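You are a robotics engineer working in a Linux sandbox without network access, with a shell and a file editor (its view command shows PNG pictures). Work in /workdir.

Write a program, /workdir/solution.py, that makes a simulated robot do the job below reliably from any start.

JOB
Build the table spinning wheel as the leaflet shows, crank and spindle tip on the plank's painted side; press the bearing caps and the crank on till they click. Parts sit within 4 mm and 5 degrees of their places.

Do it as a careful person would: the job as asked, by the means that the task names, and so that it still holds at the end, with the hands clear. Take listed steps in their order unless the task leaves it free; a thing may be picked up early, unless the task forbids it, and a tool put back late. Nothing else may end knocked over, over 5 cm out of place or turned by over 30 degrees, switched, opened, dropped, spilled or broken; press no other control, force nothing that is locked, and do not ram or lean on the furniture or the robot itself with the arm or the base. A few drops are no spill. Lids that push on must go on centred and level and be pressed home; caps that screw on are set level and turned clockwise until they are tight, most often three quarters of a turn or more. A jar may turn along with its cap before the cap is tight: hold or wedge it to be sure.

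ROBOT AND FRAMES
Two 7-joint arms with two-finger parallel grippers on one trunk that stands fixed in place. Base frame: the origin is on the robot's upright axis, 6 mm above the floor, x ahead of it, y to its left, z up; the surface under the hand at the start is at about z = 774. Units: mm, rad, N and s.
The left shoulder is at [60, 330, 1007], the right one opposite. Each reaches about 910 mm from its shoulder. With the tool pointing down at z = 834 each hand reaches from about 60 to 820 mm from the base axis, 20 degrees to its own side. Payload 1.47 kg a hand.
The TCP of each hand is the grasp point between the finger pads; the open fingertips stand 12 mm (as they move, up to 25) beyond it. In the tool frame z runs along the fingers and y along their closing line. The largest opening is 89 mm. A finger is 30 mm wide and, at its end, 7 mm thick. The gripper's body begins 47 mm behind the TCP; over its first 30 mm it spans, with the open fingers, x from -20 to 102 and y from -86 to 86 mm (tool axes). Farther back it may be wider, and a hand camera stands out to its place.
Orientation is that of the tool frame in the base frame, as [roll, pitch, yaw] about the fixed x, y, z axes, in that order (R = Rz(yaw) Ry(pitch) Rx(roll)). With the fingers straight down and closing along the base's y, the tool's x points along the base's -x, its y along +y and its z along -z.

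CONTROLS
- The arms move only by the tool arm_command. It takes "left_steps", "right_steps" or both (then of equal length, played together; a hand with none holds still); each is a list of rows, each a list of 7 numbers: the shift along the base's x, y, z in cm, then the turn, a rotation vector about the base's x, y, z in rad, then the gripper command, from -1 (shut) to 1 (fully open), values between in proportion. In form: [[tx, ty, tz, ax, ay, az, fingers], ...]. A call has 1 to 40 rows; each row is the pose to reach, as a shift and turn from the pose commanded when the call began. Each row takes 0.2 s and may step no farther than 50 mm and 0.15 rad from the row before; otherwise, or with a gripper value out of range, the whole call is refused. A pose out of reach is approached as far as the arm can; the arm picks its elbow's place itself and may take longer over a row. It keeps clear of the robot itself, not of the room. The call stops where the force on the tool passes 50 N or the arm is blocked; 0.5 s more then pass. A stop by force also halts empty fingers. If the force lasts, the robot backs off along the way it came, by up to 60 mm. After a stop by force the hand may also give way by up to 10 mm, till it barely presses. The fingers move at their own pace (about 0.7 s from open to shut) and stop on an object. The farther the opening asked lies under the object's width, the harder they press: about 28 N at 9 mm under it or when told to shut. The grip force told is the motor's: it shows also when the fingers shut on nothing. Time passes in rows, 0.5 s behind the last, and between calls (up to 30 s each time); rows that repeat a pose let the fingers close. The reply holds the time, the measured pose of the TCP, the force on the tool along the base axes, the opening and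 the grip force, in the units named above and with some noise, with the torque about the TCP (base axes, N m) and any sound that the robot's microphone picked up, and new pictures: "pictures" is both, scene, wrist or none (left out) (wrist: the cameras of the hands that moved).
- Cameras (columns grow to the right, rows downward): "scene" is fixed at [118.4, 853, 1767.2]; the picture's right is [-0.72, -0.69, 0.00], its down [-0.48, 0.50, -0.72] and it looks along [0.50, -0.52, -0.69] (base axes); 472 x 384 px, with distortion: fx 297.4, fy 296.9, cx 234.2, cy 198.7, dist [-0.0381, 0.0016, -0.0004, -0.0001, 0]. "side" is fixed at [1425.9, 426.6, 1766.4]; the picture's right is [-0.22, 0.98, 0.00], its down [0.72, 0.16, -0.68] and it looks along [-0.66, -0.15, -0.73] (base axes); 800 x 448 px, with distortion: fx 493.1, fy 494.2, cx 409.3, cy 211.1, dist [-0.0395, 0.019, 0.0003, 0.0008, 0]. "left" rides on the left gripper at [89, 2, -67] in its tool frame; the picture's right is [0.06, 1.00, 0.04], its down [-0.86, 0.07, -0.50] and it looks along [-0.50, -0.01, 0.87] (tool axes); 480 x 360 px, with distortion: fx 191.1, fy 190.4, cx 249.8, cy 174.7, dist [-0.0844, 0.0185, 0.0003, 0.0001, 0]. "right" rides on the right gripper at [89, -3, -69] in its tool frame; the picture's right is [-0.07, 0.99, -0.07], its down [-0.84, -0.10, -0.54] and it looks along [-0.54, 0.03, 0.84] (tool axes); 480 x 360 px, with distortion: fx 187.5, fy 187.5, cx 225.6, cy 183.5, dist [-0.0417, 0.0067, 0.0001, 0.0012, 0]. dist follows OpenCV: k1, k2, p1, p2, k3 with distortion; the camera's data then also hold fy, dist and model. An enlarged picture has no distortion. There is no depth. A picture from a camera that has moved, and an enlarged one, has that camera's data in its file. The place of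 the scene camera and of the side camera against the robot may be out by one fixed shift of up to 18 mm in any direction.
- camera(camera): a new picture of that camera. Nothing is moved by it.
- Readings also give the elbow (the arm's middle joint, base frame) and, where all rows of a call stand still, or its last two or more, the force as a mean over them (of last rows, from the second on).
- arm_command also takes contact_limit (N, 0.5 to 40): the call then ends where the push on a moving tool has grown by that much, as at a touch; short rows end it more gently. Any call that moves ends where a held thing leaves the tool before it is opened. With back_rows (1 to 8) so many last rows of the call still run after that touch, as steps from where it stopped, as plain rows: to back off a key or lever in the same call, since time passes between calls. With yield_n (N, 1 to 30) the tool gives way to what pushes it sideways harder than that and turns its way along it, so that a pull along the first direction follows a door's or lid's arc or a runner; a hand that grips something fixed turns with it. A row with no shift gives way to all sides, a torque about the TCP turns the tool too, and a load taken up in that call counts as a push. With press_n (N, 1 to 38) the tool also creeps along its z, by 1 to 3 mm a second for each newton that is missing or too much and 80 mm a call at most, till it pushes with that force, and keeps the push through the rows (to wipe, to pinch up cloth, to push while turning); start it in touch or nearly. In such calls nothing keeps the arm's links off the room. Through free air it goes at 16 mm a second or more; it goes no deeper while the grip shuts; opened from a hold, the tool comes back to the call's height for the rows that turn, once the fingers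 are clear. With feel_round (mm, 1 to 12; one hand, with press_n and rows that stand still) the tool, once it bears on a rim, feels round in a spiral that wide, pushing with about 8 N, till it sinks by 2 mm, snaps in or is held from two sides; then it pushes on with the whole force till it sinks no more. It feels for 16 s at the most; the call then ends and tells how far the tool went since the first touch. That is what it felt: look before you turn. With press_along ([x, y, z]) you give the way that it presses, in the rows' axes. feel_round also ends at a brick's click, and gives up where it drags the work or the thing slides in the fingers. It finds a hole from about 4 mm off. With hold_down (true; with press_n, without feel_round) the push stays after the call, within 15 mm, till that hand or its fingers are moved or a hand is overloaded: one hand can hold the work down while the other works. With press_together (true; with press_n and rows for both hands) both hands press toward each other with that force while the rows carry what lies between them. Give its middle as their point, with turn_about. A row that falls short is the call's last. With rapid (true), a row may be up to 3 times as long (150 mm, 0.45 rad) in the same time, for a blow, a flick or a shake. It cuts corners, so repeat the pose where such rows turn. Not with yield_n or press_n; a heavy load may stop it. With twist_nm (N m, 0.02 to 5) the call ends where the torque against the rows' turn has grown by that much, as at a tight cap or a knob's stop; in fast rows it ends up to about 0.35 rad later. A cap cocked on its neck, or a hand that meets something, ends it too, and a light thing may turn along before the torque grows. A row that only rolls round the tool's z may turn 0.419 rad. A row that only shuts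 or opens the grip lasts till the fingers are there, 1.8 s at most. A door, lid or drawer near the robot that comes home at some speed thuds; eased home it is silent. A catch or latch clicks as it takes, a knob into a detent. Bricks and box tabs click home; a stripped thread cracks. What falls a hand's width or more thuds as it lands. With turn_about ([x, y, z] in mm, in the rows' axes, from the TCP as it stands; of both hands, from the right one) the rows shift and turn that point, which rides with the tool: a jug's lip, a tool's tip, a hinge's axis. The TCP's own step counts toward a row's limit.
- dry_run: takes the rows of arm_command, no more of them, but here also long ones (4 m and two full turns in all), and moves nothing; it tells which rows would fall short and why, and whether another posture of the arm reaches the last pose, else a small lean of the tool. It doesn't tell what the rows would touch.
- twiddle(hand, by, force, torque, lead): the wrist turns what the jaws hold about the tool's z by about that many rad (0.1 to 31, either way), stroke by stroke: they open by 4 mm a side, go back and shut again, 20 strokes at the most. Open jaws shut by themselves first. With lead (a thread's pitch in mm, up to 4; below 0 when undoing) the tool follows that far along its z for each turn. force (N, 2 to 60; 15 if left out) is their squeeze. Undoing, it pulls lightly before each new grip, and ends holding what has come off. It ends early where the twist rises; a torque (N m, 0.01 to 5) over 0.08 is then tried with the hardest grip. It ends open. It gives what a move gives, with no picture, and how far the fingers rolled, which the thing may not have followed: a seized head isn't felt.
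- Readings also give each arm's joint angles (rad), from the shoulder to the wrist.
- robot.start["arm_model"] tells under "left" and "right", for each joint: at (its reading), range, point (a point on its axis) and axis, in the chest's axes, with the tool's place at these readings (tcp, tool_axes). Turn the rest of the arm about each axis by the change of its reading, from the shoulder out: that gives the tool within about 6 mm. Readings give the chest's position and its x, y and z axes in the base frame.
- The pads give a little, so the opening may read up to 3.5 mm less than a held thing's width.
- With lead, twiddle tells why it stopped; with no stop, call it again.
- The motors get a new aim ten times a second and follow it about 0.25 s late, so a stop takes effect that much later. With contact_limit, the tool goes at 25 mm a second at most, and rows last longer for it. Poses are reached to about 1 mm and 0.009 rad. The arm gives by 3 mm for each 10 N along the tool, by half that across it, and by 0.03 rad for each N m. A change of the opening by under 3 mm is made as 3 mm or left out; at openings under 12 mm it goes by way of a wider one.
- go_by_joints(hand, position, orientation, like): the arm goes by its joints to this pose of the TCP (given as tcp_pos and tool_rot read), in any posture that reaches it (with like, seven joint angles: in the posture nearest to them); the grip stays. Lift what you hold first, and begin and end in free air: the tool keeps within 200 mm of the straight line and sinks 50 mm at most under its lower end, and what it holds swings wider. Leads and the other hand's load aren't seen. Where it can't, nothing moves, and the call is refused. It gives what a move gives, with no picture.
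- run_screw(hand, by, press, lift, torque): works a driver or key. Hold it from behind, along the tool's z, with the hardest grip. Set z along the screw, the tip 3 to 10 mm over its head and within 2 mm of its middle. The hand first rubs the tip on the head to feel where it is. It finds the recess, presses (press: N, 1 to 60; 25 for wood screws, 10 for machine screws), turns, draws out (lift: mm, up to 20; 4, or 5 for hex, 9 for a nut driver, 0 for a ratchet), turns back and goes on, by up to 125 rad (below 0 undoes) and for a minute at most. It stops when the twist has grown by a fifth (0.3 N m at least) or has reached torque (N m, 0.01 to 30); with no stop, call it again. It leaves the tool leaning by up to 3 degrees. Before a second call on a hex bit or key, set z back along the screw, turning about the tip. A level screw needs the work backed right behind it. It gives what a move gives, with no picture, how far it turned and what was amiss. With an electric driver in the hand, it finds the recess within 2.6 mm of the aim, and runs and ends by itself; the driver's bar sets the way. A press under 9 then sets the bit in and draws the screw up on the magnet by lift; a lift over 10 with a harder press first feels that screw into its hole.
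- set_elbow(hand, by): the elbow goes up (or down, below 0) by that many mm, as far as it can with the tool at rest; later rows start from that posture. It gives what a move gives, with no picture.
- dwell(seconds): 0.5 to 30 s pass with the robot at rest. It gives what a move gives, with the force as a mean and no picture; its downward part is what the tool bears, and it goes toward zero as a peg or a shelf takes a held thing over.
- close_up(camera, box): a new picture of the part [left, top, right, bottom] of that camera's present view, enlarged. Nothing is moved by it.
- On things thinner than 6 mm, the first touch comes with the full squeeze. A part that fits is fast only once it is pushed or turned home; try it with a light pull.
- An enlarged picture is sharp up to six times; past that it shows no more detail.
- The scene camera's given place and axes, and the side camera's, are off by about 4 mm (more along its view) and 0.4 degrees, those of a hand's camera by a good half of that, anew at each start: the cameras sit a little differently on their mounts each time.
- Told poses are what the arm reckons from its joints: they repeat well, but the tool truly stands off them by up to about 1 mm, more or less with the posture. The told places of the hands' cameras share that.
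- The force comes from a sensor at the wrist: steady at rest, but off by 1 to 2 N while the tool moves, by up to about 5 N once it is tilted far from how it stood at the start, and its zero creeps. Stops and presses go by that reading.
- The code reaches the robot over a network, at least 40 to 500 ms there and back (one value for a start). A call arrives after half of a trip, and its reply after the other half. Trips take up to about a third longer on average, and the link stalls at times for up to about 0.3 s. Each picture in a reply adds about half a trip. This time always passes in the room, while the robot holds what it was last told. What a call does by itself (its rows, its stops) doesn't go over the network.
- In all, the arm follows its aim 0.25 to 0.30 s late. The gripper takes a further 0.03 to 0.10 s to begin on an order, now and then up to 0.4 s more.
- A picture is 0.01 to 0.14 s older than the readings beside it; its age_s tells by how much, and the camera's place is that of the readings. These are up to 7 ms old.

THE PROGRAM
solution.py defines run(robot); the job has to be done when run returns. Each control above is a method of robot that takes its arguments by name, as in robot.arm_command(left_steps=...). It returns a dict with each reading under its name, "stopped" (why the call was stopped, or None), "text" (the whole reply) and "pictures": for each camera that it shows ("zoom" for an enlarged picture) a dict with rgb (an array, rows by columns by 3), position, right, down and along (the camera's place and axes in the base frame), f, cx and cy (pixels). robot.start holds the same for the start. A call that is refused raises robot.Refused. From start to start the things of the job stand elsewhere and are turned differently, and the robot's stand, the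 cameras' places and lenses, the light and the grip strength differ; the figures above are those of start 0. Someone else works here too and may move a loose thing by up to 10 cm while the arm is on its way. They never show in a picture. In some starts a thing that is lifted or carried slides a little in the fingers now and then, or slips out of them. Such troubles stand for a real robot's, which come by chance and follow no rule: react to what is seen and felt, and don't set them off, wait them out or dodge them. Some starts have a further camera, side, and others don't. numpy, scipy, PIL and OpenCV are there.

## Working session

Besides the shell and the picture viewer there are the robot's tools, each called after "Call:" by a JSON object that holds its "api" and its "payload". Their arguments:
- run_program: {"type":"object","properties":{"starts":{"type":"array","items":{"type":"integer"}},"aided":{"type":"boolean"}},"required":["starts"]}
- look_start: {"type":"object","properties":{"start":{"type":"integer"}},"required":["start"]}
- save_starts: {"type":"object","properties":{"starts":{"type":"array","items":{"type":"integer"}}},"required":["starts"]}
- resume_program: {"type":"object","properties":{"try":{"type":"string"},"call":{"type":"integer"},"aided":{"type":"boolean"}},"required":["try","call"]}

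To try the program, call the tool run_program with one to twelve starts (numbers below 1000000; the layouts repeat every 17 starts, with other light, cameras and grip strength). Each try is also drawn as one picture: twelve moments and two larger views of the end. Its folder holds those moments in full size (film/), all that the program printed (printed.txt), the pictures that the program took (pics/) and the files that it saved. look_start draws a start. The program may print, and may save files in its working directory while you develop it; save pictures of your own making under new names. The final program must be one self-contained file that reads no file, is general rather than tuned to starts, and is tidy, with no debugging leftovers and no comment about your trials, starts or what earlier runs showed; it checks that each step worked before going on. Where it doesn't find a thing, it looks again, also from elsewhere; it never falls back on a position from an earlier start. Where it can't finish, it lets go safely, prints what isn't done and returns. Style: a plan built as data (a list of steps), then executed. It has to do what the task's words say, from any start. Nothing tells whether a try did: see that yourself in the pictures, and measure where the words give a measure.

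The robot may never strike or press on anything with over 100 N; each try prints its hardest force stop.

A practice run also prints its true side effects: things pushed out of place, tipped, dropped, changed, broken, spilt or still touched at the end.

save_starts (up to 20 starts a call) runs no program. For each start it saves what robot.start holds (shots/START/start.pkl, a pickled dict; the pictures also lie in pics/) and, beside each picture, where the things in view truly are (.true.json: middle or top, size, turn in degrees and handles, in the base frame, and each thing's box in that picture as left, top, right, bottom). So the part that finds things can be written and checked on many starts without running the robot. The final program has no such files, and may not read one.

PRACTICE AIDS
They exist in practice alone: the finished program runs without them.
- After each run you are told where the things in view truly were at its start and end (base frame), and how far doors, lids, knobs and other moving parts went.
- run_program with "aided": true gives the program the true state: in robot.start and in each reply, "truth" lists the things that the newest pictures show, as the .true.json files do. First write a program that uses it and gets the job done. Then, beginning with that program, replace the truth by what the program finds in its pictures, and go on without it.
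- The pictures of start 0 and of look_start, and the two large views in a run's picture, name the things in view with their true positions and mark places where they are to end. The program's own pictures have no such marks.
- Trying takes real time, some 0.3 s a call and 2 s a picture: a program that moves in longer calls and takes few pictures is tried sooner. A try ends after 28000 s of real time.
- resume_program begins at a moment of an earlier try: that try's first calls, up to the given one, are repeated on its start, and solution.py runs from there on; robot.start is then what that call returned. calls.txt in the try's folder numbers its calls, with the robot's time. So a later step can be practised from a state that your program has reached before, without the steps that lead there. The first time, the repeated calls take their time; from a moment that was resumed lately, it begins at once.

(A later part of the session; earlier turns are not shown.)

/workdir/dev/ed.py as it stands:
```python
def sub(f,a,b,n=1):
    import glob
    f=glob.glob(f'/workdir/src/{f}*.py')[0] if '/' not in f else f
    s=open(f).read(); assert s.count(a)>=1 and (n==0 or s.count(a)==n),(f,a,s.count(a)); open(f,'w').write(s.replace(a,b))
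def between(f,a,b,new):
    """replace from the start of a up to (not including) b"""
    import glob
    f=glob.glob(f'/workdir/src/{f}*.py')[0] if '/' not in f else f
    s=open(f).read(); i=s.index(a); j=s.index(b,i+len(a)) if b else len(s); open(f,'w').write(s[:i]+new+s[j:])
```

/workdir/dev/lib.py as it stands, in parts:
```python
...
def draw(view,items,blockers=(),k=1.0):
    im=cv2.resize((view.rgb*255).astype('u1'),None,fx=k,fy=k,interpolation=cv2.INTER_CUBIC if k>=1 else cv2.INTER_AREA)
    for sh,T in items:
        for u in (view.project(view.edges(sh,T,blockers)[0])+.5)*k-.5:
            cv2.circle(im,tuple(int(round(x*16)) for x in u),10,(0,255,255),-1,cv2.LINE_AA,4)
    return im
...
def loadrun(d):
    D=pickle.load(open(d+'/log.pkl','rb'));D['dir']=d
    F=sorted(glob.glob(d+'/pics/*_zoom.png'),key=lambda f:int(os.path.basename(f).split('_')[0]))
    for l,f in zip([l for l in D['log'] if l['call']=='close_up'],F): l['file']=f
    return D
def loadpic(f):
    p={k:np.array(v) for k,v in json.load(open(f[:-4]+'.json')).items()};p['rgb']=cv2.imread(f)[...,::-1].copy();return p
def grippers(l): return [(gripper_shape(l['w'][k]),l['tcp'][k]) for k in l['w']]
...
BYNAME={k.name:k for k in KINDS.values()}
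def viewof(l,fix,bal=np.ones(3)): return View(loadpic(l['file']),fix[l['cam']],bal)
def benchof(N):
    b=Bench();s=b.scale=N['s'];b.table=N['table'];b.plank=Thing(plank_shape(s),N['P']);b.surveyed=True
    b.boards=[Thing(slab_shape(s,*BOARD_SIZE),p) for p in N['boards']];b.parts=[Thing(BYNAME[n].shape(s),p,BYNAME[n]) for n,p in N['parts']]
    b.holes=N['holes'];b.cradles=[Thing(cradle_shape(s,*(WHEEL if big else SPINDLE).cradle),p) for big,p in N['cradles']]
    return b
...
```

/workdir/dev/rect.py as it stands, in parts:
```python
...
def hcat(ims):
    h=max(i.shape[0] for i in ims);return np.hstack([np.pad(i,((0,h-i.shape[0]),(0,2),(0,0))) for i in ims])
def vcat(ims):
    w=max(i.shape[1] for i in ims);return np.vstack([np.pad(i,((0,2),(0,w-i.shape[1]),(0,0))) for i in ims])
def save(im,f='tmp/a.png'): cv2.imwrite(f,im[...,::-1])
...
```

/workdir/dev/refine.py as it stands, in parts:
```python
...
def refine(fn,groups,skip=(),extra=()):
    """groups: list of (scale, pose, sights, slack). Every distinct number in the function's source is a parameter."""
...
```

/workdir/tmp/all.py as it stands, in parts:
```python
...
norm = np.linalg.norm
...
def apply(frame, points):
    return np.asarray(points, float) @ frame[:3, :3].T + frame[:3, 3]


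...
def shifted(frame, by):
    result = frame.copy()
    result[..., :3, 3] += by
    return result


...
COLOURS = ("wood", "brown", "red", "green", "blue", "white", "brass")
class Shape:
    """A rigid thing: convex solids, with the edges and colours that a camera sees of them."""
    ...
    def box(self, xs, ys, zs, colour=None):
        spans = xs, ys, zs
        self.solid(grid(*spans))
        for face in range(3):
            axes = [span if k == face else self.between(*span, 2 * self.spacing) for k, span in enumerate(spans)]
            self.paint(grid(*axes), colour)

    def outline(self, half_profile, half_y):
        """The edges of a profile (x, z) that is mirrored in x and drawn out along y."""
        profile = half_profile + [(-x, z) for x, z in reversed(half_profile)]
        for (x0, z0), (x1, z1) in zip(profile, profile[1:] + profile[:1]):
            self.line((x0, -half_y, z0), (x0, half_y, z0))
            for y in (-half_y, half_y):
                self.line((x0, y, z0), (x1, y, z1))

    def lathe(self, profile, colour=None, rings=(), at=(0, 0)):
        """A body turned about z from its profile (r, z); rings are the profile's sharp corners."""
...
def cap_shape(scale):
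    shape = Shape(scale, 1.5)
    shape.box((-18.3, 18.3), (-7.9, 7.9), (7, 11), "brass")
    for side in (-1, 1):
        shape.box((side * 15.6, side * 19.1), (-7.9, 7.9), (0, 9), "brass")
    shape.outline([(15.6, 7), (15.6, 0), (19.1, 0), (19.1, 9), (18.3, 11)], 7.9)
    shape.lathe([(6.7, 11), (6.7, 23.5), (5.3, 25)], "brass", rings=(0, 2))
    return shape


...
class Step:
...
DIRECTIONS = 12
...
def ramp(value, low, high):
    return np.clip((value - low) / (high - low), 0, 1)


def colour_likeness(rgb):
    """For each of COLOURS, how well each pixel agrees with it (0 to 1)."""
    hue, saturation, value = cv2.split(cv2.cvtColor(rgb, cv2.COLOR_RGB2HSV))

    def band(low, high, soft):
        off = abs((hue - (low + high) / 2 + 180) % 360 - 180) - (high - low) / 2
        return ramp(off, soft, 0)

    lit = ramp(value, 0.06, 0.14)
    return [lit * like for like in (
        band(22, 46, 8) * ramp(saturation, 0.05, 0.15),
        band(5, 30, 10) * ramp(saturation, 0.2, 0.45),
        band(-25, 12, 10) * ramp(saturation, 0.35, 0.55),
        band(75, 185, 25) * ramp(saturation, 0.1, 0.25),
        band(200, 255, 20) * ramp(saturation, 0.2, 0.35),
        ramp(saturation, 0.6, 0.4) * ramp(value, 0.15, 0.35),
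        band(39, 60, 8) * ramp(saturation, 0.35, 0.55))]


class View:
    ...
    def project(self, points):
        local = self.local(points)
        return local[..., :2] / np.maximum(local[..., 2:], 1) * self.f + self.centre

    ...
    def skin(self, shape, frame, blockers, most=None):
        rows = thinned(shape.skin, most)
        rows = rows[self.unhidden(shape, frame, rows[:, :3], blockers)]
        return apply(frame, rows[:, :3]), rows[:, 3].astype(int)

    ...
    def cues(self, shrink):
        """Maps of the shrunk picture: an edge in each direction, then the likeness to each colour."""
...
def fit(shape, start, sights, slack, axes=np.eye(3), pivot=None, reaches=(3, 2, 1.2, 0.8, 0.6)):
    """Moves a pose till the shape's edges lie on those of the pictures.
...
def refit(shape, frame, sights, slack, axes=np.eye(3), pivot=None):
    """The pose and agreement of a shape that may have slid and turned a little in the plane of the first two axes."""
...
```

```bash
cd /workdir && cat dev/lib.py dev/see.py dev/ed.py dev/slides.sh dev/plantest.py; sh dev/slides.sh 020_start1 020_start9 | head -40
```

```text
import glob,pickle,sys,time
sys.path.insert(0,'/workdir/dev')
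exec(compile(''.join(open(f).read() for f in sorted(glob.glob('/workdir/src/*.py'))),'/workdir/tmp/all.py','exec'))
open('/workdir/tmp/all.py','w').write(''.join(open(f).read() for f in sorted(glob.glob('/workdir/src/*.py'))))
from rect import hcat,vcat,save,rect
np.set_printoptions(precision=2,suppress=True,linewidth=200)
def draw(view,items,blockers=(),k=1.0):
    im=cv2.resize((view.rgb*255).astype('u1'),None,fx=k,fy=k,interpolation=cv2.INTER_CUBIC if k>=1 else cv2.INTER_AREA)
    for sh,T in items:
        for u in (view.project(view.edges(sh,T,blockers)[0])+.5)*k-.5:
            cv2.circle(im,tuple(int(round(x*16)) for x in u),10,(0,255,255),-1,cv2.LINE_AA,4)
    return im
def yawof(T): return np.degrees(np.arctan2(T[1,0],T[0,0]))
def truepose(t,s):
    n=t['name'];R=rot(Z*np.radians(t['yaw']));c=np.array(t['centre']);f=t['foot_top_z'][0]
    if 'plank' in n: return pose(R,[c[0],c[1],f+26*s])
    if 'board' in n: return pose(R,[c[0],c[1],f+22*s])
    if n=='spoked wheel': return pose(R@rot(X*PI/2),c+R@Y*8.5*s)
    if n=='green spindle': return pose(R@rot(X*PI/2),c+R@Y*23*s)
    if 'crank' in n: return pose(R@rot(-Z*PI/2),np.array([c[0],c[1],f])+R@Y*19*s)
    return pose(R,[c[0],c[1],f])
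import json,os
def loadrun(d):
    D=pickle.load(open(d+'/log.pkl','rb'));D['dir']=d
    F=sorted(glob.glob(d+'/pics/*_zoom.png'),key=lambda f:int(os.path.basename(f).split('_')[0]))
    for l,f in zip([l for l in D['log'] if l['call']=='close_up'],F): l['file']=f
    return D
def loadpic(f):
    p={k:np.array(v) for k,v in json.load(open(f[:-4]+'.json')).items()};p['rgb']=cv2.imread(f)[...,::-1].copy();return p
def grippers(l): return [(gripper_shape(l['w'][k]),l['tcp'][k]) for k in l['w']]
KINDS={'tall post':TALL_POST,'short post':SHORT_POST,'spoked wheel':WHEEL,'bearing cap':CAP,'red crank':CRANK,'green spindle':SPINDLE,'distaff':DISTAFF,'dressed wool cone':CONE,'blue yarn bobbin':BOBBIN}
def truebench(T):
    T=[t for t in T if 'foot_top_z' in t];P=[t for t in T if 'plank' in t['name']][0];s=(P['size'][0]+P['size'][1])/536
    b=Bench();b.scale=s;b.table=P['foot_top_z'][0];b.plank=Thing(plank_shape(s),truepose(P,s));b.surveyed=True
    for t in T:
        if t['name'] in KINDS:
            k=KINDS[t['name']];p=Thing(k.shape(s),truepose(t,s),k);b.parts.append(p)
            base=pose(rot(Z*np.radians(t['yaw'])),[*p.pose[:2,3],b.table+22*s])
            if k.cradle: b.cradles.append(Thing(cradle_shape(s,*k.cradle),base))
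            if k is SPINDLE: b.boards.append(Thing(slab_shape(s,*BOARD_SIZE),base@pose(np.eye(3),[-75*s,-72*s,0])))
            if k is WHEEL: b.boards.append(Thing(slab_shape(s,*BOARD_SIZE),base@pose(np.eye(3),[0,-68*s,0])))
            if k.stored[2,3]<0: b.holes.append(base[:3,3])
    return b
BYNAME={k.name:k for k in KINDS.values()}
def viewof(l,fix,bal=np.ones(3)): return View(loadpic(l['file']),fix[l['cam']],bal)
def benchof(N):
    b=Bench();s=b.scale=N['s'];b.table=N['table'];b.plank=Thing(plank_shape(s),N['P']);b.surveyed=True
    b.boards=[Thing(slab_shape(s,*BOARD_SIZE),p) for p in N['boards']];b.parts=[Thing(BYNAME[n].shape(s),p,BYNAME[n]) for n,p in N['parts']]
    b.holes=N['holes'];b.cradles=[Thing(cradle_shape(s,*(WHEEL if big else SPINDLE).cradle),p) for big,p in N['cradles']]
    return b
def builderof(N):
    r=type('F',(),{})();r.start=pickle.load(open('/workdir/shots/0/start.pkl','rb'));w=Builder(r);w.bench=benchof(N);w.fitted={k:w.bench.parts[i] for k,i in N['fitted'].items()};w.clicked=N['clicked'];return w
def stateat(D,n): return max([x for x in D['note']+[f['state'] for f in D['fits'] if 'state' in f] if x['n']<=n],key=lambda x:x['n'])
def lean(T): return round(np.degrees(angle(T[:3,2],-Z)))
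# see.py run n n n ... : picture of call n with the fitted outline ('n-' = plain)
exec(open('dev/lib.py').read())
D=loadrun('runs/'+sys.argv[1]);ims=[]
for a in sys.argv[2:]:
    n=int(a.rstrip('-'));l=D['log'][n-1];F=[f for f in D['fits'] if f['n']-f.get('views',1)<n<=f['n'] and 'state' in f];N=F[0]['state'] if F else [x for x in D['note'] if x['n']<=n or x is D['note'][0]][-1]
    v=viewof(l,N['fix']);items=[((BYNAME[f['name']].shape if f['name'] in BYNAME else plank_shape)(N['s']),f['end']) for f in F]
    im=draw(v,[] if a[-1]=='-' else items,grippers(l));cv2.putText(im,a,(4,16),0,.6,(255,255,0),2);ims.append(im)
save(vcat([hcat(ims[i:i+3]) for i in range(0,len(ims),3)]))
def sub(f,a,b,n=1):
    import glob
    f=glob.glob(f'/workdir/src/{f}*.py')[0] if '/' not in f else f
    s=open(f).read(); assert s.count(a)>=1 and (n==0 or s.count(a)==n),(f,a,s.count(a)); open(f,'w').write(s.replace(a,b))
def between(f,a,b,new):
    """replace from the start of a up to (not including) b"""
    import glob
    f=glob.glob(f'/workdir/src/{f}*.py')[0] if '/' not in f else f
    s=open(f).read(); i=s.index(a); j=s.index(b,i+len(a)) if b else len(s); open(f,'w').write(s[:i]+new+s[j:])
#!/bin/sh
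cd /workdir/runs; for d in "$@"; do grep -E 'HELD|left the tool' $d/printed.txt | python3 -c "
import sys,re
for l in sys.stdin:
    m=re.search(r'(\d\.\d\d) d\[(.*?)\] r\[(.*?)\]',l)
    if not m or float(m[1])<.37 or max(abs(float(x)) for x in m[2].split())>2.6 or max(abs(float(x)) for x in m[3].split())>4: print('$d',' '.join(l.split())[:150])"; done
exec(open('dev/lib.py').read())
from truth import things
class Fake: pass
def lean(T): return round(np.degrees(angle(T[:3,2],-Z)))
def trial(st,b):
    r=Fake();r.start=pickle.load(open('shots/0/start.pkl','rb'));w=Builder(r);w.bench=b;o=[];t0=time.time();fail=[]
    for step in PLAN:
        x=''.join(v[:3] for v in step.name.split());cost=0;t1=time.time()
        try:
            for _ in range(4):
                p,carry,last=w.plan(step);cost=max(cost,carry.cost)
                x+=' %.1f'%carry.cost+'>'.join('%s%d(%d,%d)'%(l.arm.name[0].upper(),l.opening,lean(l.start@l.hold),lean(l.end@l.hold)) for l in carry.legs)
                if p.kind is WHEEL: x+='tip%d'%round(np.degrees(angle(p.pose[:3,2],carry.legs[0].start[:3,2])))
                leg=carry.legs[-1];p.pose=leg.end
                if last: break
            p.pose=w.place(step);w.fitted[step.name]=p
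            if step.back_at:
                B=w.plan_backing(step,leg.arm,leg.end@leg.hold);x+=' back%d/%d'%(lean(B),np.degrees(angle(B[:3,2],-w.way(step))));cost=9
            if step.press_at:
                arms=[leg.arm] if step.back_at else w.arms
                a,T=w.plan_press(step,arms,Obstacles(b,None,w.other(leg.arm).cloud(B,gripper_points(0))) if step.back_at else Obstacles(b));x+=' press%s%d/%d'%(a.name[0],lean(T),np.degrees(angle(T[:3,2],w.way(step))))
        except Trouble as e:
            x+=' FAIL(%s)'%e;fail.append(x)
            if step.name not in w.fitted:
                p=w.loose(step.kind)[0];p.pose=w.place(step);w.fitted[step.name]=p
        if 'FAIL' in x or cost>2.6: o.append(x+(' %ds'%(time.time()-t1) if time.time()-t1>8 else ''))
    print(st,'%.0fs'%(time.time()-t0),' | '.join(o),flush=True)
if __name__=='__main__':
    for st in map(int,sys.argv[1:]): trial(st,truebench(things(st)))
020_start1 #72 see HELD tall post 0.61 d[-0.4 0.1 4.2] r[0. 0.4 0.1] err [-0.6 -0.4 -1.3]
020_start1 #147 see HELD bearing cap 0.81 d[-2.4 0.1 3.5] r[-0. 0.2 0.1] err [-2.4 1.9 -3.3]
020_start1 #199 see HELD bearing cap 0.80 d[-4.4 0.2 4.7] r[ 0.1 0.5 -0. ] err [-3.7 1.5 -4.2]
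020_start1 #284 see HELD crank 0.22 d[-2.9 0.2 12.5] r[ -0.2 -12.2 0.2] err [-3.2 1. 1. ]
020_start1 #297 see HELD crank 0.22 d[-4. 0. 2.7] r[ 0.1 -13.1 -0. ] err [ 0.5 -1.1 -1.6]
020_start1 #320 see HELD crank 0.23 d[-1.1 -0.1 -1.3] r[ 0.2 -3.7 0.1] err [ 1.5 -1.4 -2.1]
020_start1 #343 see HELD crank 0.24 d[-0.8 -0. -1.1] r[ 0.2 -3.9 0.2] err [ 1.8 -1.5 -2.2]
020_start1 #357 see HELD crank 0.21 d[ 1.9 0.3 -5.1] r[-0.1 11.5 -0.1] err [-3.9 -0.6 0.3]
020_start1 #360 see HELD crank 0.14 d[-1.1 0.1 -1. ] r[-0.1 -0.3 -0. ] err [-1.2 4. 1.2]
020_start1 #427 see HELD crank 0.74 d[-4.1 -0. 6.9] r[-0.1 -0.4 0.2] err [-3.5 4.4 -0.8]
020_start1 #487 heard: thud | stopped in row 14 (right hand): the held thing left the tool [0.3, -0.9, -0.5]
020_start9 #126 see HELD wheel 0.62 d[6.3 0. 8.2] r[ 0.3 -4. -0.1] err [ 0.6 1.2 -2.2]
020_start9 #209 see HELD bearing cap 0.47 d[-2.2 0.1 5.9] r[ 0.1 -4.9 0.1] err [ 1.1 -1.2 -2.7]
020_start9 #230 stopped in row 5 (right hand): the held thing left the tool [0.0, -0.3, -0.1]
```

```bash
cd /workdir && export OMP_NUM_THREADS=1 OPENBLAS_NUM_THREADS=1; for r in 1 7 4; do grep "bearing cap" runs/020_start$r/printed.txt | grep see | head -12 | sed 's/  */ /g' | cut -c1-110; echo; done; cat dev/refine.py
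```

```text
 #142 see bearing cap 0.77 d[-0.5 0.7 -0. ] r[ 0. 0. -0.9] err [-0.3 -0.3 0.1]
 #147 see HELD bearing cap 0.81 d[-2.4 0.1 3.5] r[-0. 0.2 0.1] err [-2.4 1.9 -3.3]
 #154 see HELD bearing cap 0.52 d[ 0.5 -0.1 0.4] r[ 0. -0.8 -0. ] err [ 0.3 2. -2.5]
 #164 see bearing cap 0.26 d[-0.3 1.3 0.1] r[-0. 0.1 0.8] err [ 0.6 -0.9 0.6]
 #168 see bearing cap 0.63 d[-0.3 0.9 -0.3] r[-0.2 -0.3 0. ] err [ 0.3 -0. 0.3]
 #192 see bearing cap 0.79 d[-0. 0.5 -0. ] r[-0. 0. -0.5] err [-0.6 0.1 0.4]
 #199 see HELD bearing cap 0.80 d[-4.4 0.2 4.7] r[ 0.1 0.5 -0. ] err [-3.7 1.5 -4.2]
 #206 see HELD bearing cap 0.60 d[ 0.4 -0. -0.1] r[ 0. -1.9 -0.1] err [-1.9 -3.6 -3.7]
 #216 see bearing cap 0.21 d[-0.3 0.2 -0.1] r[-0.1 0. -0.3] err [0.4 0.1 0.6]
 #220 see bearing cap 0.47 d[ 0. 0.2 -0.6] r[ 0.4 -0.9 0. ] err [0.4 0.3 0. ]
 #234 see bearing cap 0.51 d[-0.6 0.8 -0.2] r[-0. -0. -0.1] err [-0.3 -0.3 1.1]
 #234 see bearing cap 0.35 d[-0.3 -0.4 0.3] r[-0. -0.3 -0.6] err [0.4 0.3 0. ]

 #133 see bearing cap 0.58 d[ 0.2 0.3 -0. ] r[-0. -0. -0.] err [ 0.4 -0.2 1.1]
 #140 see HELD bearing cap 0.48 d[-0.2 0.2 0.3] r[-0.1 0.1 0.2] err [0.2 0.6 0.8]
 #147 see HELD bearing cap 0.47 d[0.2 0. 0.1] r[ 0.1 -1. -0. ] err [0.4 0.6 0.8]
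 #157 see bearing cap 0.23 d[-1.4 0.1 -0.1] r[-0.2 -0. -1.4] err [1.8 0.4 1. ]
 #161 see bearing cap 0.29 d[-0.9 0.6 -0.4] r[-0.5 -0.7 -0. ] err [1.8 0.4 1. ]
 #161 see bearing cap 0.30 d[-1. 0.8 -0.1] r[-0.1 -0.5 -0.1] err [1.8 0.4 1. ]
 #161 see bearing cap 0.28 d[-1. 0.4 0. ] r[-0.6 -0.3 0.1] err [1.8 0.4 1. ]
 #183 see bearing cap 0.25 d[-3.5 -2.1 0.1] r[ 0.4 0.7 11.2] err [ 39.7 33.6 -111.6]
 #191 see bearing cap 0.22 d[6.9 1. 1.8] r[ -6.6 -2.5 -27.2] err [ -1.9 15.3 -108.4]
 #204 see bearing cap 0.20 d[ 1.5 -1.8 -1.2] r[ 4.1 -2.6 -7.8] err [ -22. -355. -105.1]
 #212 see bearing cap 0.19 d[-7.9 3.9 -0.3] r[-2.3 1.4 24.6] err [ -29.2 -218.3 -104.2]
 #221 see bearing cap 0.11 d[-0.4 -2.6 -0.2] r[ 3.7 -1.6 -11.3] err [201.4 -54.2 8.2]

 #155 see bearing cap 0.71 d[-0.4 0.1 -0. ] r[-0. -0. -0.3] err [-0.4 0.6 0.3]
 #160 see HELD bearing cap 0.64 d[-2.1 0.1 1.9] r[-0.1 -0.5 -0. ] err [-2.4 0.2 -1.6]
 #168 see HELD bearing cap 0.49 d[-0.4 -0.2 0.2] r[ 0.2 2. -0.1] err [-1.2 1.9 -1.4]
 #177 see bearing cap 0.56 d[-0.5 0.4 0.1] r[ 0.1 0.4 -0.1] err [-0.1 -0.3 -0.5]
 #197 see bearing cap 0.56 d[ 0.1 0.9 -0. ] r[ 0. 0. -1.] err [0.4 0.5 0.4]
 #202 see HELD bearing cap 0.45 d[-0.6 0.3 0.5] r[-0.2 2. 0.2] err [-0. 0.7 0.2]
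 #210 see HELD bearing cap 0.41 d[ 0.4 -0.1 0.3] r[-0. -2.1 -0.1] err [-0.1 1. -0.5]
 #220 see bearing cap 0.30 d[ 0.5 -0.6 -0.2] r[ 0.2 -0. 9.2] err [ 0.8 -0.2 -0.7]
 #225 see bearing cap 0.44 d[-0.7 0.1 0.9] r[ 1.1 -0.1 0.4] err [ 0.1 -0.1 0.2]
 #311 see bearing cap 0.40 d[-1.5 2.6 -0.5] r[-0.2 -0.8 -0.1] err [0.4 0.3 0. ]
 #311 see bearing cap 0.31 d[ 0.3 -0.2 -0.9] r[ 0.2 -0.1 -0.1] err [ 0.1 -0.1 1.2]
 #311 see bearing cap 0.38 d[ 0.3 0.2 -0.1] r[-0. -0.2 0.2] err [0.4 0.1 1.1]

import re as _re
def refine(fn,groups,skip=(),extra=()):
    """groups: list of (scale, pose, sights, slack). Every distinct number in the function's source is a parameter."""
    src=open('/workdir/src/b_shapes.py').read()
    code=''.join(_re.search(r'def %s\(.*?\n\n\n'%f,src,_re.S).group(0) for f in (*extra,fn))
    keep={}
    def hide(m): k='@'+'abcdefghijklmnopqrstuvwxyz'[len(keep)%26]*(1+len(keep)//26)+'@';keep[k]=m.group(0);return k
    code=_re.sub(r'rings=\([^)]*\)|circle\(\d+\)|\(-1, 1\)|bright_\w+=-?1|Shape\(.*\)|spacing = \d|np.roll\(.*\)|shape.skin.*|"""[^"]*"""',hide,code)
    pat=r'(?<![\w.])\d+\.?\d*'
    nums=[n for n in dict.fromkeys(_re.findall(pat,code)) if float(n)!=0 and float(n) not in skip]
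    def build(n,s):
        c=_re.sub(pat,lambda m:repr(float(n)+1e-4) if m.group(0)==n else m.group(0),code)
        for k,v in keep.items(): c=c.replace(k,v)
        g=dict(globals());g['Shape']=lambda s,sp=2.0:Shape(s,sp*1.0037);exec(c.replace('spacing = 2','spacing = 2.007'),g);return g[fn](s)
    cache={};A=[];b=[];W=[];pri=[1/1.0]*len(nums)
    for gi,(s,T,sights,slack) in enumerate(groups):
        if s not in cache: cache[s]=[build(n,s) for n in [None]+nums]
        S=cache[s];pri+=list(1/np.array(slack))
        for v,bl in sights:
            eye=apply(inv(T),v.eye);E=[x.edges(eye)[:,:3] for x in S]
            p,n,br=v.edges(S[0],T,bl)
            if not len(p) or len({len(e) for e in E})>1: continue
            idx=cKDTree(apply(T,E[0])).query(p)[1];gap,c=v.match(p,n,br,.8)
            push=np.column_stack([n,-dot(n,(v.project(p)-v.centre)/v.f)])@v.pose[:3,:3].T
            J=np.zeros((len(p),len(nums)+6*len(groups)),'f4')
            for k,e in enumerate(E[1:]): J[:,k]=dot(push,(e-E[0])[idx]@T[:3,:3].T)/1e-4
            J[:,len(nums)+6*gi:len(nums)+6*gi+6]=np.column_stack([push,np.cross(p-T[:3,3],push)])
            A.append(J);b.append(gap);W.append(c/(.09+v.pixel_size(p)**2))
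    A=np.vstack(A);b=np.concatenate(b);W=np.concatenate(W);x=np.zeros(A.shape[1])
    for t in(1,.7,.5,.4,.3,.3,.3):
        w=(W/(1+((b-A@x)/t)**2)**2).astype('f4');H=(A.T*w)@A+np.diag(pri)**2;x=np.linalg.solve(H,A.T@(w*b))
    sd=np.sqrt(np.diag(inv(H)))
    print(fn,'  '.join(f'{n}>{float(n)+d:.2f}'+('?' if e>.15 else '') for n,d,e in zip(nums,x,sd) if e<.5))
```

```bash
cd /workdir && export OMP_NUM_THREADS=1 OPENBLAS_NUM_THREADS=1; rm -f tmp/a.png; cat > tmp/v.py <<'E'
exec(open('dev/lib.py').read())
ims=[]
for r,ns in (('020_start1',(142,147,168)),('020_start7',(140,160,161)),('020_start4',(202,220,225))):
    D=loadrun('runs/'+r)
    ims.append(hcat([loadpic(D['log'][n-1]['file'])['rgb'] for n in ns]))
save(vcat(ims))
E
python3 tmp/v.py
```

```text
Traceback (most recent call last):
  File "/workdir/tmp/v.py", line 5, in <module>
    ims.append(hcat([loadpic(D['log'][n-1]['file'])['rgb'] for n in ns]))
                             ~~~~~~~~~~~~~^^^^^^^^
KeyError: 'file'
```

View /workdir/tmp/a.png

```text
The path /workdir/tmp/a.png does not exist. Please provide a valid path.
```

```bash
cd /workdir && export OMP_NUM_THREADS=1 OPENBLAS_NUM_THREADS=1; sed -i 's/(140,160,161)/(140,157,161)/' tmp/v.py; python3 tmp/v.py
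```

```text
(no output)
```

View /workdir/tmp/a.png

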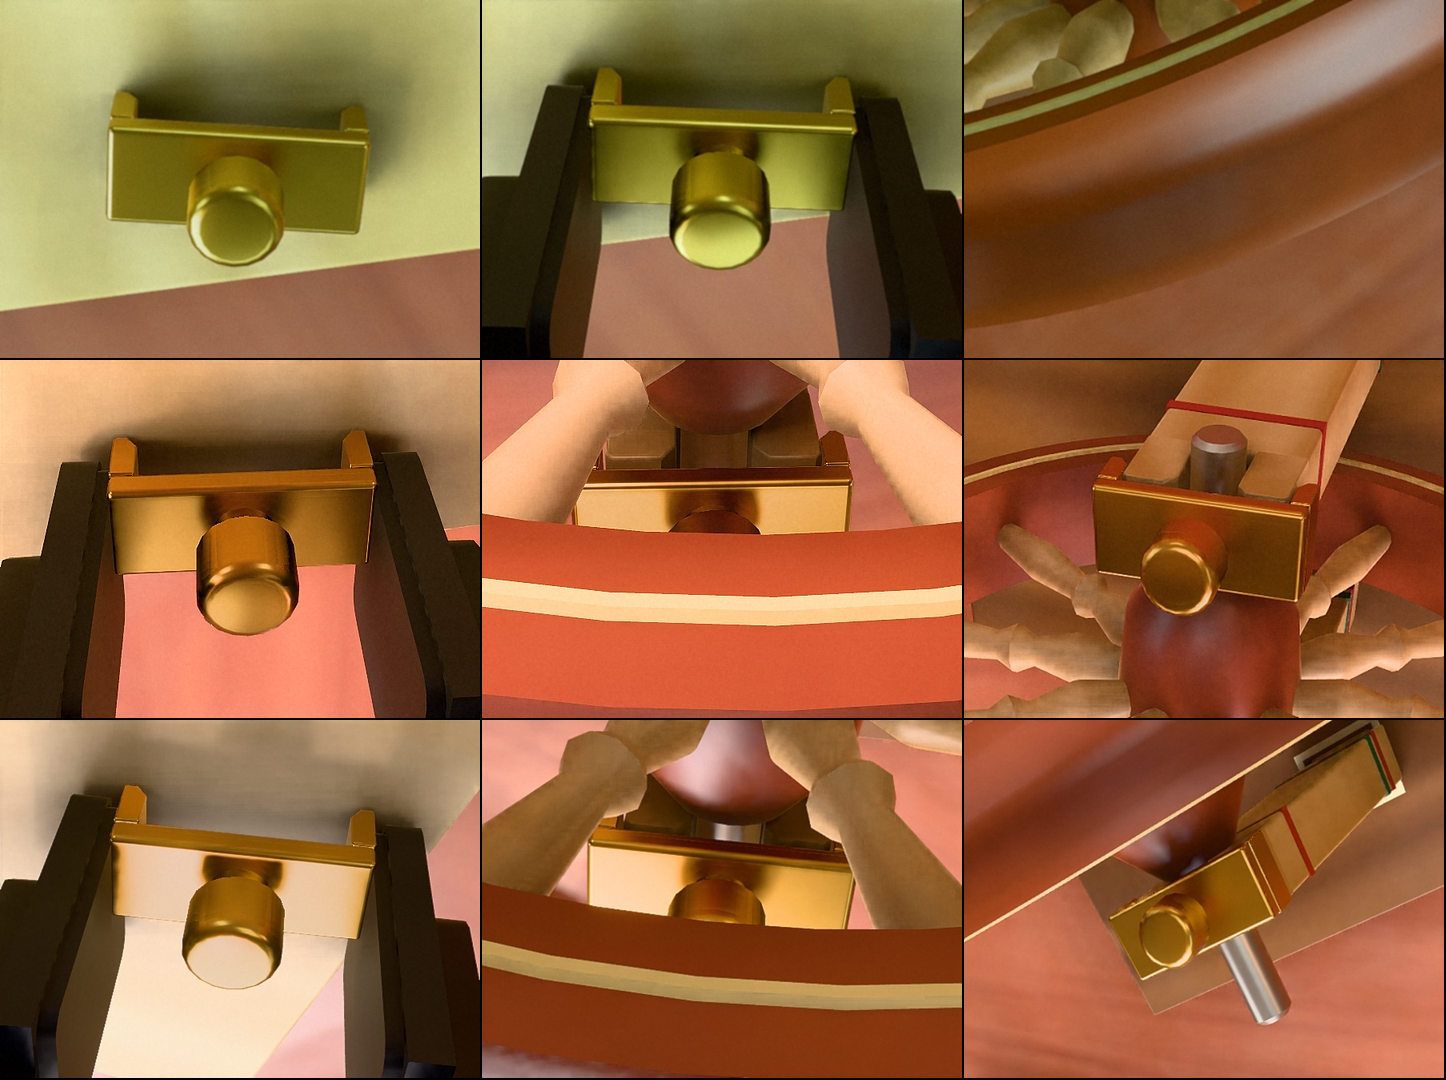

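```bash
cd /workdir && export OMP_NUM_THREADS=1 OPENBLAS_NUM_THREADS=1; mkdir -p bak/ctx4 && cp src/*.py bak/ctx4/; cat > dev/hues.py <<'E'
exec(open('dev/lib.py').read())
from collections import defaultdict
R=defaultdict(list)
for r in sys.argv[1:]:
    D=loadrun('runs/'+r)
    for f in D['fits']:
        if f.get('name') not in BYNAME: continue
        N=f['state'];l=D['log'][f['n']-1];k=BYNAME[f['name']];sh=k.shape(N['s'])
        T=[t for t in (l['truth'] or []) if t['name'].split()[-1]==k.name.split()[-1]]
        if l['truth'] is None:
            if f['score']<.4: continue
        elif not T or min(norm(apply(f['end'],sh.middle)-t['centre']) for t in T)>6: continue
        v=viewof(l,N['fix'],N['bal'][l['cam']]);b=benchof(N)
        bl=grippers(l)+[(p.shape,p.pose) for p in b.parts if norm(p.middle-apply(f['end'],sh.middle))>12]
        sp,c=v.skin(sh,f['end'],bl,300)
        if len(sp)<10: continue
        u=np.rint(v.project(sp)).astype(int);hsv=cv2.cvtColor(v.rgb*np.float32(v.balance),cv2.COLOR_RGB2HSV)[u[:,1],u[:,0]]
        like=v.cues(1.0)[DIRECTIONS+c,u[:,1]+1,u[:,0]+1]/255
        for j in set(c):
            if (c==j).sum()>8:
                h=hsv[c==j];h[:,0]=(h[:,0]+60)%360-60;R[k.name,COLOURS[j]].append([*np.median(h,0),like[c==j].mean()])
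for k,v in R.items():
    v=np.array(v);print(k,len(v),*[n+str(np.percentile(v[:,i],[0,10,50,90,100]).round(0 if i==0 else 2)) for i,n in enumerate('HSVL') if n!='V'])
E
python3 dev/hues.py 020_start{1,3,4,7,9,14} 018_start0 | sed 's/  */ /g'
```

```text
('tall post', 'wood') 236 H[ 8. 26. 32. 36. 38.] S[0.44 0.5 0.66 0.75 0.94] L[0.21 0.88 0.99 1. 1. ]
('tall post', 'red') 132 H[ 5. 7. 20. 30. 33.] S[0.54 0.69 0.84 0.92 1. ] L[0. 0. 0.3 0.9 1. ]
('wheel', 'brown') 104 H[12. 14. 20. 27. 32.] S[0.55 0.66 0.73 0.87 0.96] L[0.56 0.72 0.9 0.95 1. ]
('bearing cap', 'brass') 125 H[19. 27. 35. 41. 44.] S[0.44 0.8 0.92 0.99 1. ] L[0.01 0.16 0.44 0.82 0.92]
('crank', 'wood') 36 H[22. 25. 31. 34. 36.] S[0.49 0.53 0.61 0.72 0.89] L[0.78 0.88 0.97 1. 1. ]
('crank', 'red') 40 H[ 2. 6. 9. 14. 19.] S[0.65 0.75 0.84 0.96 1. ] L[0.44 0.55 0.69 0.86 0.91]
('short post', 'wood') 28 H[ 32. 33. 34. 36. 137.] S[0.51 0.6 0.67 0.8 0.82] L[0.21 0.91 0.98 0.99 1. ]
('short post', 'red') 28 H[ 9. 10. 14. 28. 116.] S[0.72 0.81 0.89 0.99 1. ] L[0. 0.06 0.71 0.93 0.95]
('short post', 'green') 10 H[ 50. 112. 126. 145. 145.] S[0.49 0.51 0.64 0.73 0.86] L[0.11 0.77 0.96 1. 1. ]
('spindle', 'green') 10 H[127. 127. 130. 136. 136.] S[0.57 0.57 0.62 0.91 0.92] L[0.37 0.41 0.83 0.88 0.94]
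('spindle', 'white') 10 H[38. 38. 40. 42. 45.] S[0.31 0.34 0.36 0.38 0.39] L[0.79 0.8 0.89 0.93 0.94]
('distaff', 'wood') 12 H[31. 34. 36. 39. 39.] S[0.62 0.63 0.68 0.73 0.74] L[0.74 0.86 0.94 0.99 1. ]
('distaff', 'red') 12 H[19. 21. 24. 30. 33.] S[0.64 0.68 0.81 0.92 0.93] L[0. 0. 0.08 0.33 0.35]
('wool cone', 'red') 10 H[ 5. 8. 11. 14. 15.] S[0.62 0.64 0.84 0.86 0.95] L[0.56 0.57 0.81 0.97 0.98]
('wool cone', 'white') 10 H[39. 39. 40. 43. 47.] S[0.31 0.33 0.36 0.42 0.54] L[0.4 0.54 0.73 0.82 0.83]
('bobbin', 'wood') 10 H[36. 37. 37. 39. 39.] S[0.63 0.64 0.67 0.79 0.9 ] L[0.96 0.97 0.99 1. 1. ]
('bobbin', 'blue') 10 H[222. 223. 226. 230. 230.] S[0.56 0.57 0.64 0.7 0.78] L[0.63 0.64 0.71 0.78 0.81]
('tall post', 'green') 2 H[20. 21. 29. 37. 39.] S[0.84 0.84 0.86 0.88 0.89] L[0. 0.01 0.07 0.13 0.15]
```

```bash
cd /workdir && export OMP_NUM_THREADS=1 OPENBLAS_NUM_THREADS=1; cat > dev/replay.py <<'E'
exec(open('dev/lib.py').read())
def fits_of(runs,name):
    for r in runs:
        D=loadrun('runs/'+r)
        for f in D['fits']:
            if f.get('name')!=name: continue
            N=f['state'];k=BYNAME[name];sh=k.shape(N['s']);b=benchof(N);S=[]
            for n in range(f['n']-f['views']+1,f['n']+1) if f['views']==1 else [l['n'] for l in D['log'][:f['n']] if l['call']=='close_up'][-2:]:
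                l=D['log'][n-1]
                S.append((viewof(l,N['fix'],N['bal'][l['cam']]),grippers(l)+[(p.shape,p.pose) for p in b.parts+b.supports if not(p.kind is k and min(norm(p.middle-apply(F,sh.middle)) for F in(f['start'],f['end']))<3)]))
            T=[t for t in (l['truth'] or []) if t['name'].split()[-1]==name.split()[-1]]
            t=min(T,key=lambda t:norm(apply(f['start'],sh.middle)-t['centre'])) if T else None
            yield r,f,sh,S,t
if __name__=='__main__':
    for r,f,sh,S,t in fits_of(sys.argv[2:],sys.argv[1]):
        P,sc=refit(sh,f['start'],S,f['slack'],**f['k'])
        e=lambda P:norm(apply(P,sh.middle)-t['centre']) if t else -1
        print(r[-2:],f['n'],'H' if 'axes' in f['k'] else len(S),'%.2f>%.2f'%(f['score'],sc),'e%.1f>%.1f'%(e(f['end']),e(P)),end=' | ')
E
python3 - <<'E'
exec(open('dev/ed.py').read())
sub('b_','''    shape.outline([(15.6, 7), (15.6, 0), (19.1, 0), (19.1, 9), (18.3, 11)], 7.9)
    shape.lathe([(6.7, 11), (6.7, 23.5), (5.3, 25)], "brass", rings=(0, 2))
''','''    shape.outline([(15.6, 7), (15.5, 2), (17, 0), (19.1, 0), (19.1, 9), (18.3, 11)], 7.9)
    shape.lathe([(3.6, 11), (3.6, 15.1)])
    shape.lathe([(6.7, 15), (6.7, 23.5), (5.3, 25)], "brass", rings=(0, 2))
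''')
sub('d_','band(39, 60, 8) * ramp(saturation, 0.35, 0.55)','band(25, 48, 8) * ramp(saturation, 0.5, 0.78)')
sub('d_','band(-25, 12, 10) * ramp(saturation, 0.35, 0.55)','band(-25, 15, 9) * ramp(saturation, 0.45, 0.68)')
E
cat > tmp/v.py <<'E'
__name__='x'
exec(open('dev/replay.py').read());exec(open('dev/refine.py').read())
G=[]
for r,f,sh,S,t in fits_of(['020_start%d'%i for i in(1,3,4,7,9)],'bearing cap'):
    if t is None or norm(apply(f['end'],sh.middle)-t['centre'])>7 or f['score']<.3: continue
    P=shifted(f['end'],t['centre']-apply(f['end'],sh.middle))
    P=fit(sh,P,S,(.1,.1,.1,.02,.02,.05)).pose
    G.append((round(sh.scale,3),P,S,(.1,.1,.1,.02,.02,.05)))
print(len(G));refine('cap_shape',G)
E
python3 tmp/v.py
```

```text
102
cap_shape 18.3>18.51  7.9>7.88  7>7.84  11>11.19  15.6>15.43  19.1>18.99  9>9.13  15.5>15.41  2>2.04  17>16.79  3.6>3.59?  6.7>6.67  15>15.36  23.5>23.30?  5.3>5.35  25>24.79
```

```bash
cd /workdir && export OMP_NUM_THREADS=1 OPENBLAS_NUM_THREADS=1; python3 - <<'E'
exec(open('dev/ed.py').read())
between('b_','def cap_shape','def crank_shape','''def cap_shape(scale):
    shape = Shape(scale, 1.5)
    shape.box((-18.7, 18.7), (-7.9, 7.9), (7.9, 11.2), "brass")
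    for side in (-1, 1):
        shape.box((side * 15.4, side * 19), (-7.9, 7.9), (0, 10.4), "brass")
    shape.outline([(15.4, 7.9), (15.4, 2), (16.8, 0), (19, 0), (19, 10.4), (18.7, 11.2)], 7.9)
    shape.lathe([(3.6, 11.2), (3.6, 15.4)])
    shape.lathe([(6.7, 15.4), (6.7, 23.3), (5.3, 24.9)], "brass", rings=(0, 2))
    return shape


''')
E
python3 tmp/v.py; python3 dev/replay.py 'bearing cap' 020_start{1,7,9}
```

```text
102
cap_shape 18.7>18.70  7.9>7.88  11.2>11.17  15.4>15.36  19>18.86  10.4>10.72  2>2.14  16.8>16.78  3.6>3.49?  6.7>6.71  23.3>23.11?  5.3>5.37  24.9>24.62
t1 142 1 0.77>0.83 e0.4>0.5 | t1 147 H 0.81>0.81 e4.5>0.9 | t1 154 H 0.52>0.64 e3.2>3.0 | t1 164 1 0.26>0.50 e0.8>0.6 | t1 168 2 0.63>0.78 e0.4>0.4 | t1 192 1 0.79>0.84 e0.7>0.5 | t1 199 H 0.80>0.77 e5.9>0.3 | t1 206 H 0.60>0.67 e5.5>4.8 | t1 216 1 0.21>0.49 e0.5>0.6 | t1 220 2 0.47>0.68 e0.5>0.5 | t1 234 2 0.51>0.64 e1.1>1.0 | t1 234 2 0.35>0.46 e0.3>0.3 | t1 234 1 0.17>0.66 e0.9>0.2 | t1 234 1 0.61>0.66 e0.3>0.2 | t1 310 2 0.32>0.45 e1.7>1.9 | t1 310 1 0.05>0.47 e9.7>1.9 | t1 310 1 0.33>0.47 e1.7>1.9 | t1 310 2 0.49>0.61 e1.0>0.8 | t1 333 2 0.33>0.48 e1.7>1.9 | t1 333 1 0.08>0.49 e11.3>1.9 | t1 333 1 0.34>0.49 e1.7>1.9 | t1 333 2 0.44>0.57 e1.0>1.0 | t1 356 2 0.32>0.49 e1.8>2.0 | t1 356 1 0.08>0.49 e9.7>2.0 | t1 356 1 0.33>0.49 e1.8>2.0 | t1 356 2 0.44>0.57 e1.0>0.9 | t1 385 2 0.50>0.64 e1.4>1.4 | t1 385 2 0.36>0.45 e0.4>0.4 | t1 462 2 0.27>0.51 e1.2>1.5 | t1 462 1 0.10>0.52 e10.9>1.5 | t1 462 1 0.28>0.52 e1.2>1.5 | t1 462 2 0.52>0.67 e1.2>1.1 | t1 502 2 0.47>0.61 e1.2>1.3 | t1 502 2 0.36>0.47 e0.7>0.5 | t1 527 2 0.46>0.60 e1.0>0.9 | t1 527 2 0.37>0.47 e0.8>0.5 | t1 541 2 0.48>0.63 e1.0>0.9 | t1 541 2 0.35>0.47 e1.0>0.7 | t1 541 1 0.18>0.66 e0.7>0.8 | t1 541 1 0.56>0.66 e1.0>0.8 | t1 555 2 0.47>0.62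 e1.0>0.9 | t1 555 2 0.38>0.49 e1.0>0.7 | t7 133 1 0.58>0.90 e1.1>1.2 | t7 140 H 0.48>0.83 e1.0>1.1 | t7 147 H 0.47>0.79 e1.1>1.2 | t7 157 1 0.23>0.29 e1.0>1.2 | t7 161 2 0.29>0.66 e1.5>1.1 | t7 161 1 0.30>0.73 e1.7>0.9 | t7 161 1 0.28>0.73 e1.5>0.9 | t7 183 2 0.25>0.58 e121.4>120.1 | t7 191 2 0.22>0.35 e108.0>108.5 | t7 204 2 0.20>0.13 e372.9>372.2 | t7 212 2 0.19>0.22 e241.4>241.8 | t7 221 2 0.11>0.08 e209.1>209.1 | t7 235 2 0.19>0.11 e422.7>423.5 | t7 243 2 0.23>0.19 e381.1>381.5 | t7 246 1 0.45>0.67 e1.0>1.0 | t7 251 H 0.34>0.63 e1.2>0.8 | t7 258 H 0.45>0.74 e0.7>0.4 | t7 282 2 0.27>0.52 e115.2>111.9 | t7 290 2 0.37>0.58 e109.7>110.4 | t7 292 H 0.45>0.75 e1.7>1.3 | t7 309 H 0.43>0.73 e2.0>1.6 | t7 325 H 0.29>0.73 e1.6>1.1 | t7 328 H 0.48>0.69 e1.0>0.5 | t7 337 1 0.51>0.86 e1.3>1.3 | t7 344 H 0.54>0.75 e1.0>1.0 | t7 351 H 0.43>0.76 e1.1>0.8 | t7 368 H 0.47>0.50 e4.2>10.4 | t7 387 H 0.41>0.66 e4.6>3.7 | t7 404 H 0.29>0.71 e3.6>2.1 | t7 413 H 0.30>0.74 e3.4>1.9 | t7 422 H 0.29>0.72 e3.3>2.0 | t7 433 H 0.28>0.71 e4.2>2.9 | t7 436 H 0.29>0.72 e4.2>2.8 | t7 439 H 0.28>0.71 e4.2>2.8 | t9 137 1 0.53>0.85 e1.1>1.3 | t9 142 H 0.51>0.79 e2.7>2.8 | t9 149 H 0.48>0.81 e2.7>3.2 | t9 168 H 0.45>0.79 e1.9>2.4 | t9 188 H 0.45>0.77 e1.6>2.2 | t9 206 H 0.49>0.78 e1.9>2.3 | t9 209 H 0.47>0.83 e3.2>2.2 | t9 218 1 0.65>0.71 e0.7>0.7 | t9 225 H 0.45>0.87 e2.3>2.5 | t9 252 2 0.37>0.57 e0.8>0.5 | t9 254 1 0.48>0.83 e0.9>1.4 | t9 261 H 0.46>0.61 e2.6>2.5 | t9 268 H 0.47>0.82 e2.3>2.7 | t9 276 1 0.32>0.57 e1.3>1.5 | t9 280 2 0.37>0.77 e1.2>0.9 | t9 313 2 0.41>0.74 e1.9>1.2 | t9 331 2 0.41>0.22 e0.9>1.9 | t9 345 2 0.39>0.75 e1.2>1.0 | t9 360 2 0.41>0.78 e1.4>1.1 | t9 374 2 0.42>0.76 e1.2>0.6 | t9 392 2 0.40>0.32 e0.9>8.7 | t9 406 2 0.39>0.74 e1.3>0.7 | t9 425 2 0.41>0.19 e1.1>1.3 | t9 439 2 0.39>0.69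 e0.9>0.7 | t9 453 2 0.40>0.74 e1.1>0.8 | t9 467 2 0.36>0.67 e0.6>0.6 | t9 482 2 0.41>0.75 e0.9>0.3 | t9 496 2 0.39>0.74 e0.8>0.3 | t9 510 2 0.42>0.78 e1.0>0.5 | 
```

```bash
cd /workdir && export OMP_NUM_THREADS=1 OPENBLAS_NUM_THREADS=1; cat > dev/resee.py <<'E'
# resee.py kind run:n ... : refit again and draw
__name__='x'
exec(open('dev/replay.py').read())
ims=[]
for a in sys.argv[2:]:
    r,ns=a.split(':');ns=set(map(int,ns.split(',')))
    for r,f,sh,S,t in fits_of([r],sys.argv[1]):
        if f['n'] in ns:
            ns.remove(f['n']);P,sc=refit(sh,f['start'],S,f['slack'],**f['k'])
            for v,b in S:
                im=draw(v,[(sh,P)],b,.75);cv2.putText(im,'%d %.2f'%(f['n'],sc),(4,16),0,.6,(255,255,0),2);ims.append(im)
            if not ns: break
save(vcat([hcat(ims[i:i+4]) for i in range(0,len(ims),4)]))
E
rm -f tmp/a.png; python3 dev/resee.py 'bearing cap' 020_start7:157,183,191,368 020_start9:331
```

```text
(no output)
```

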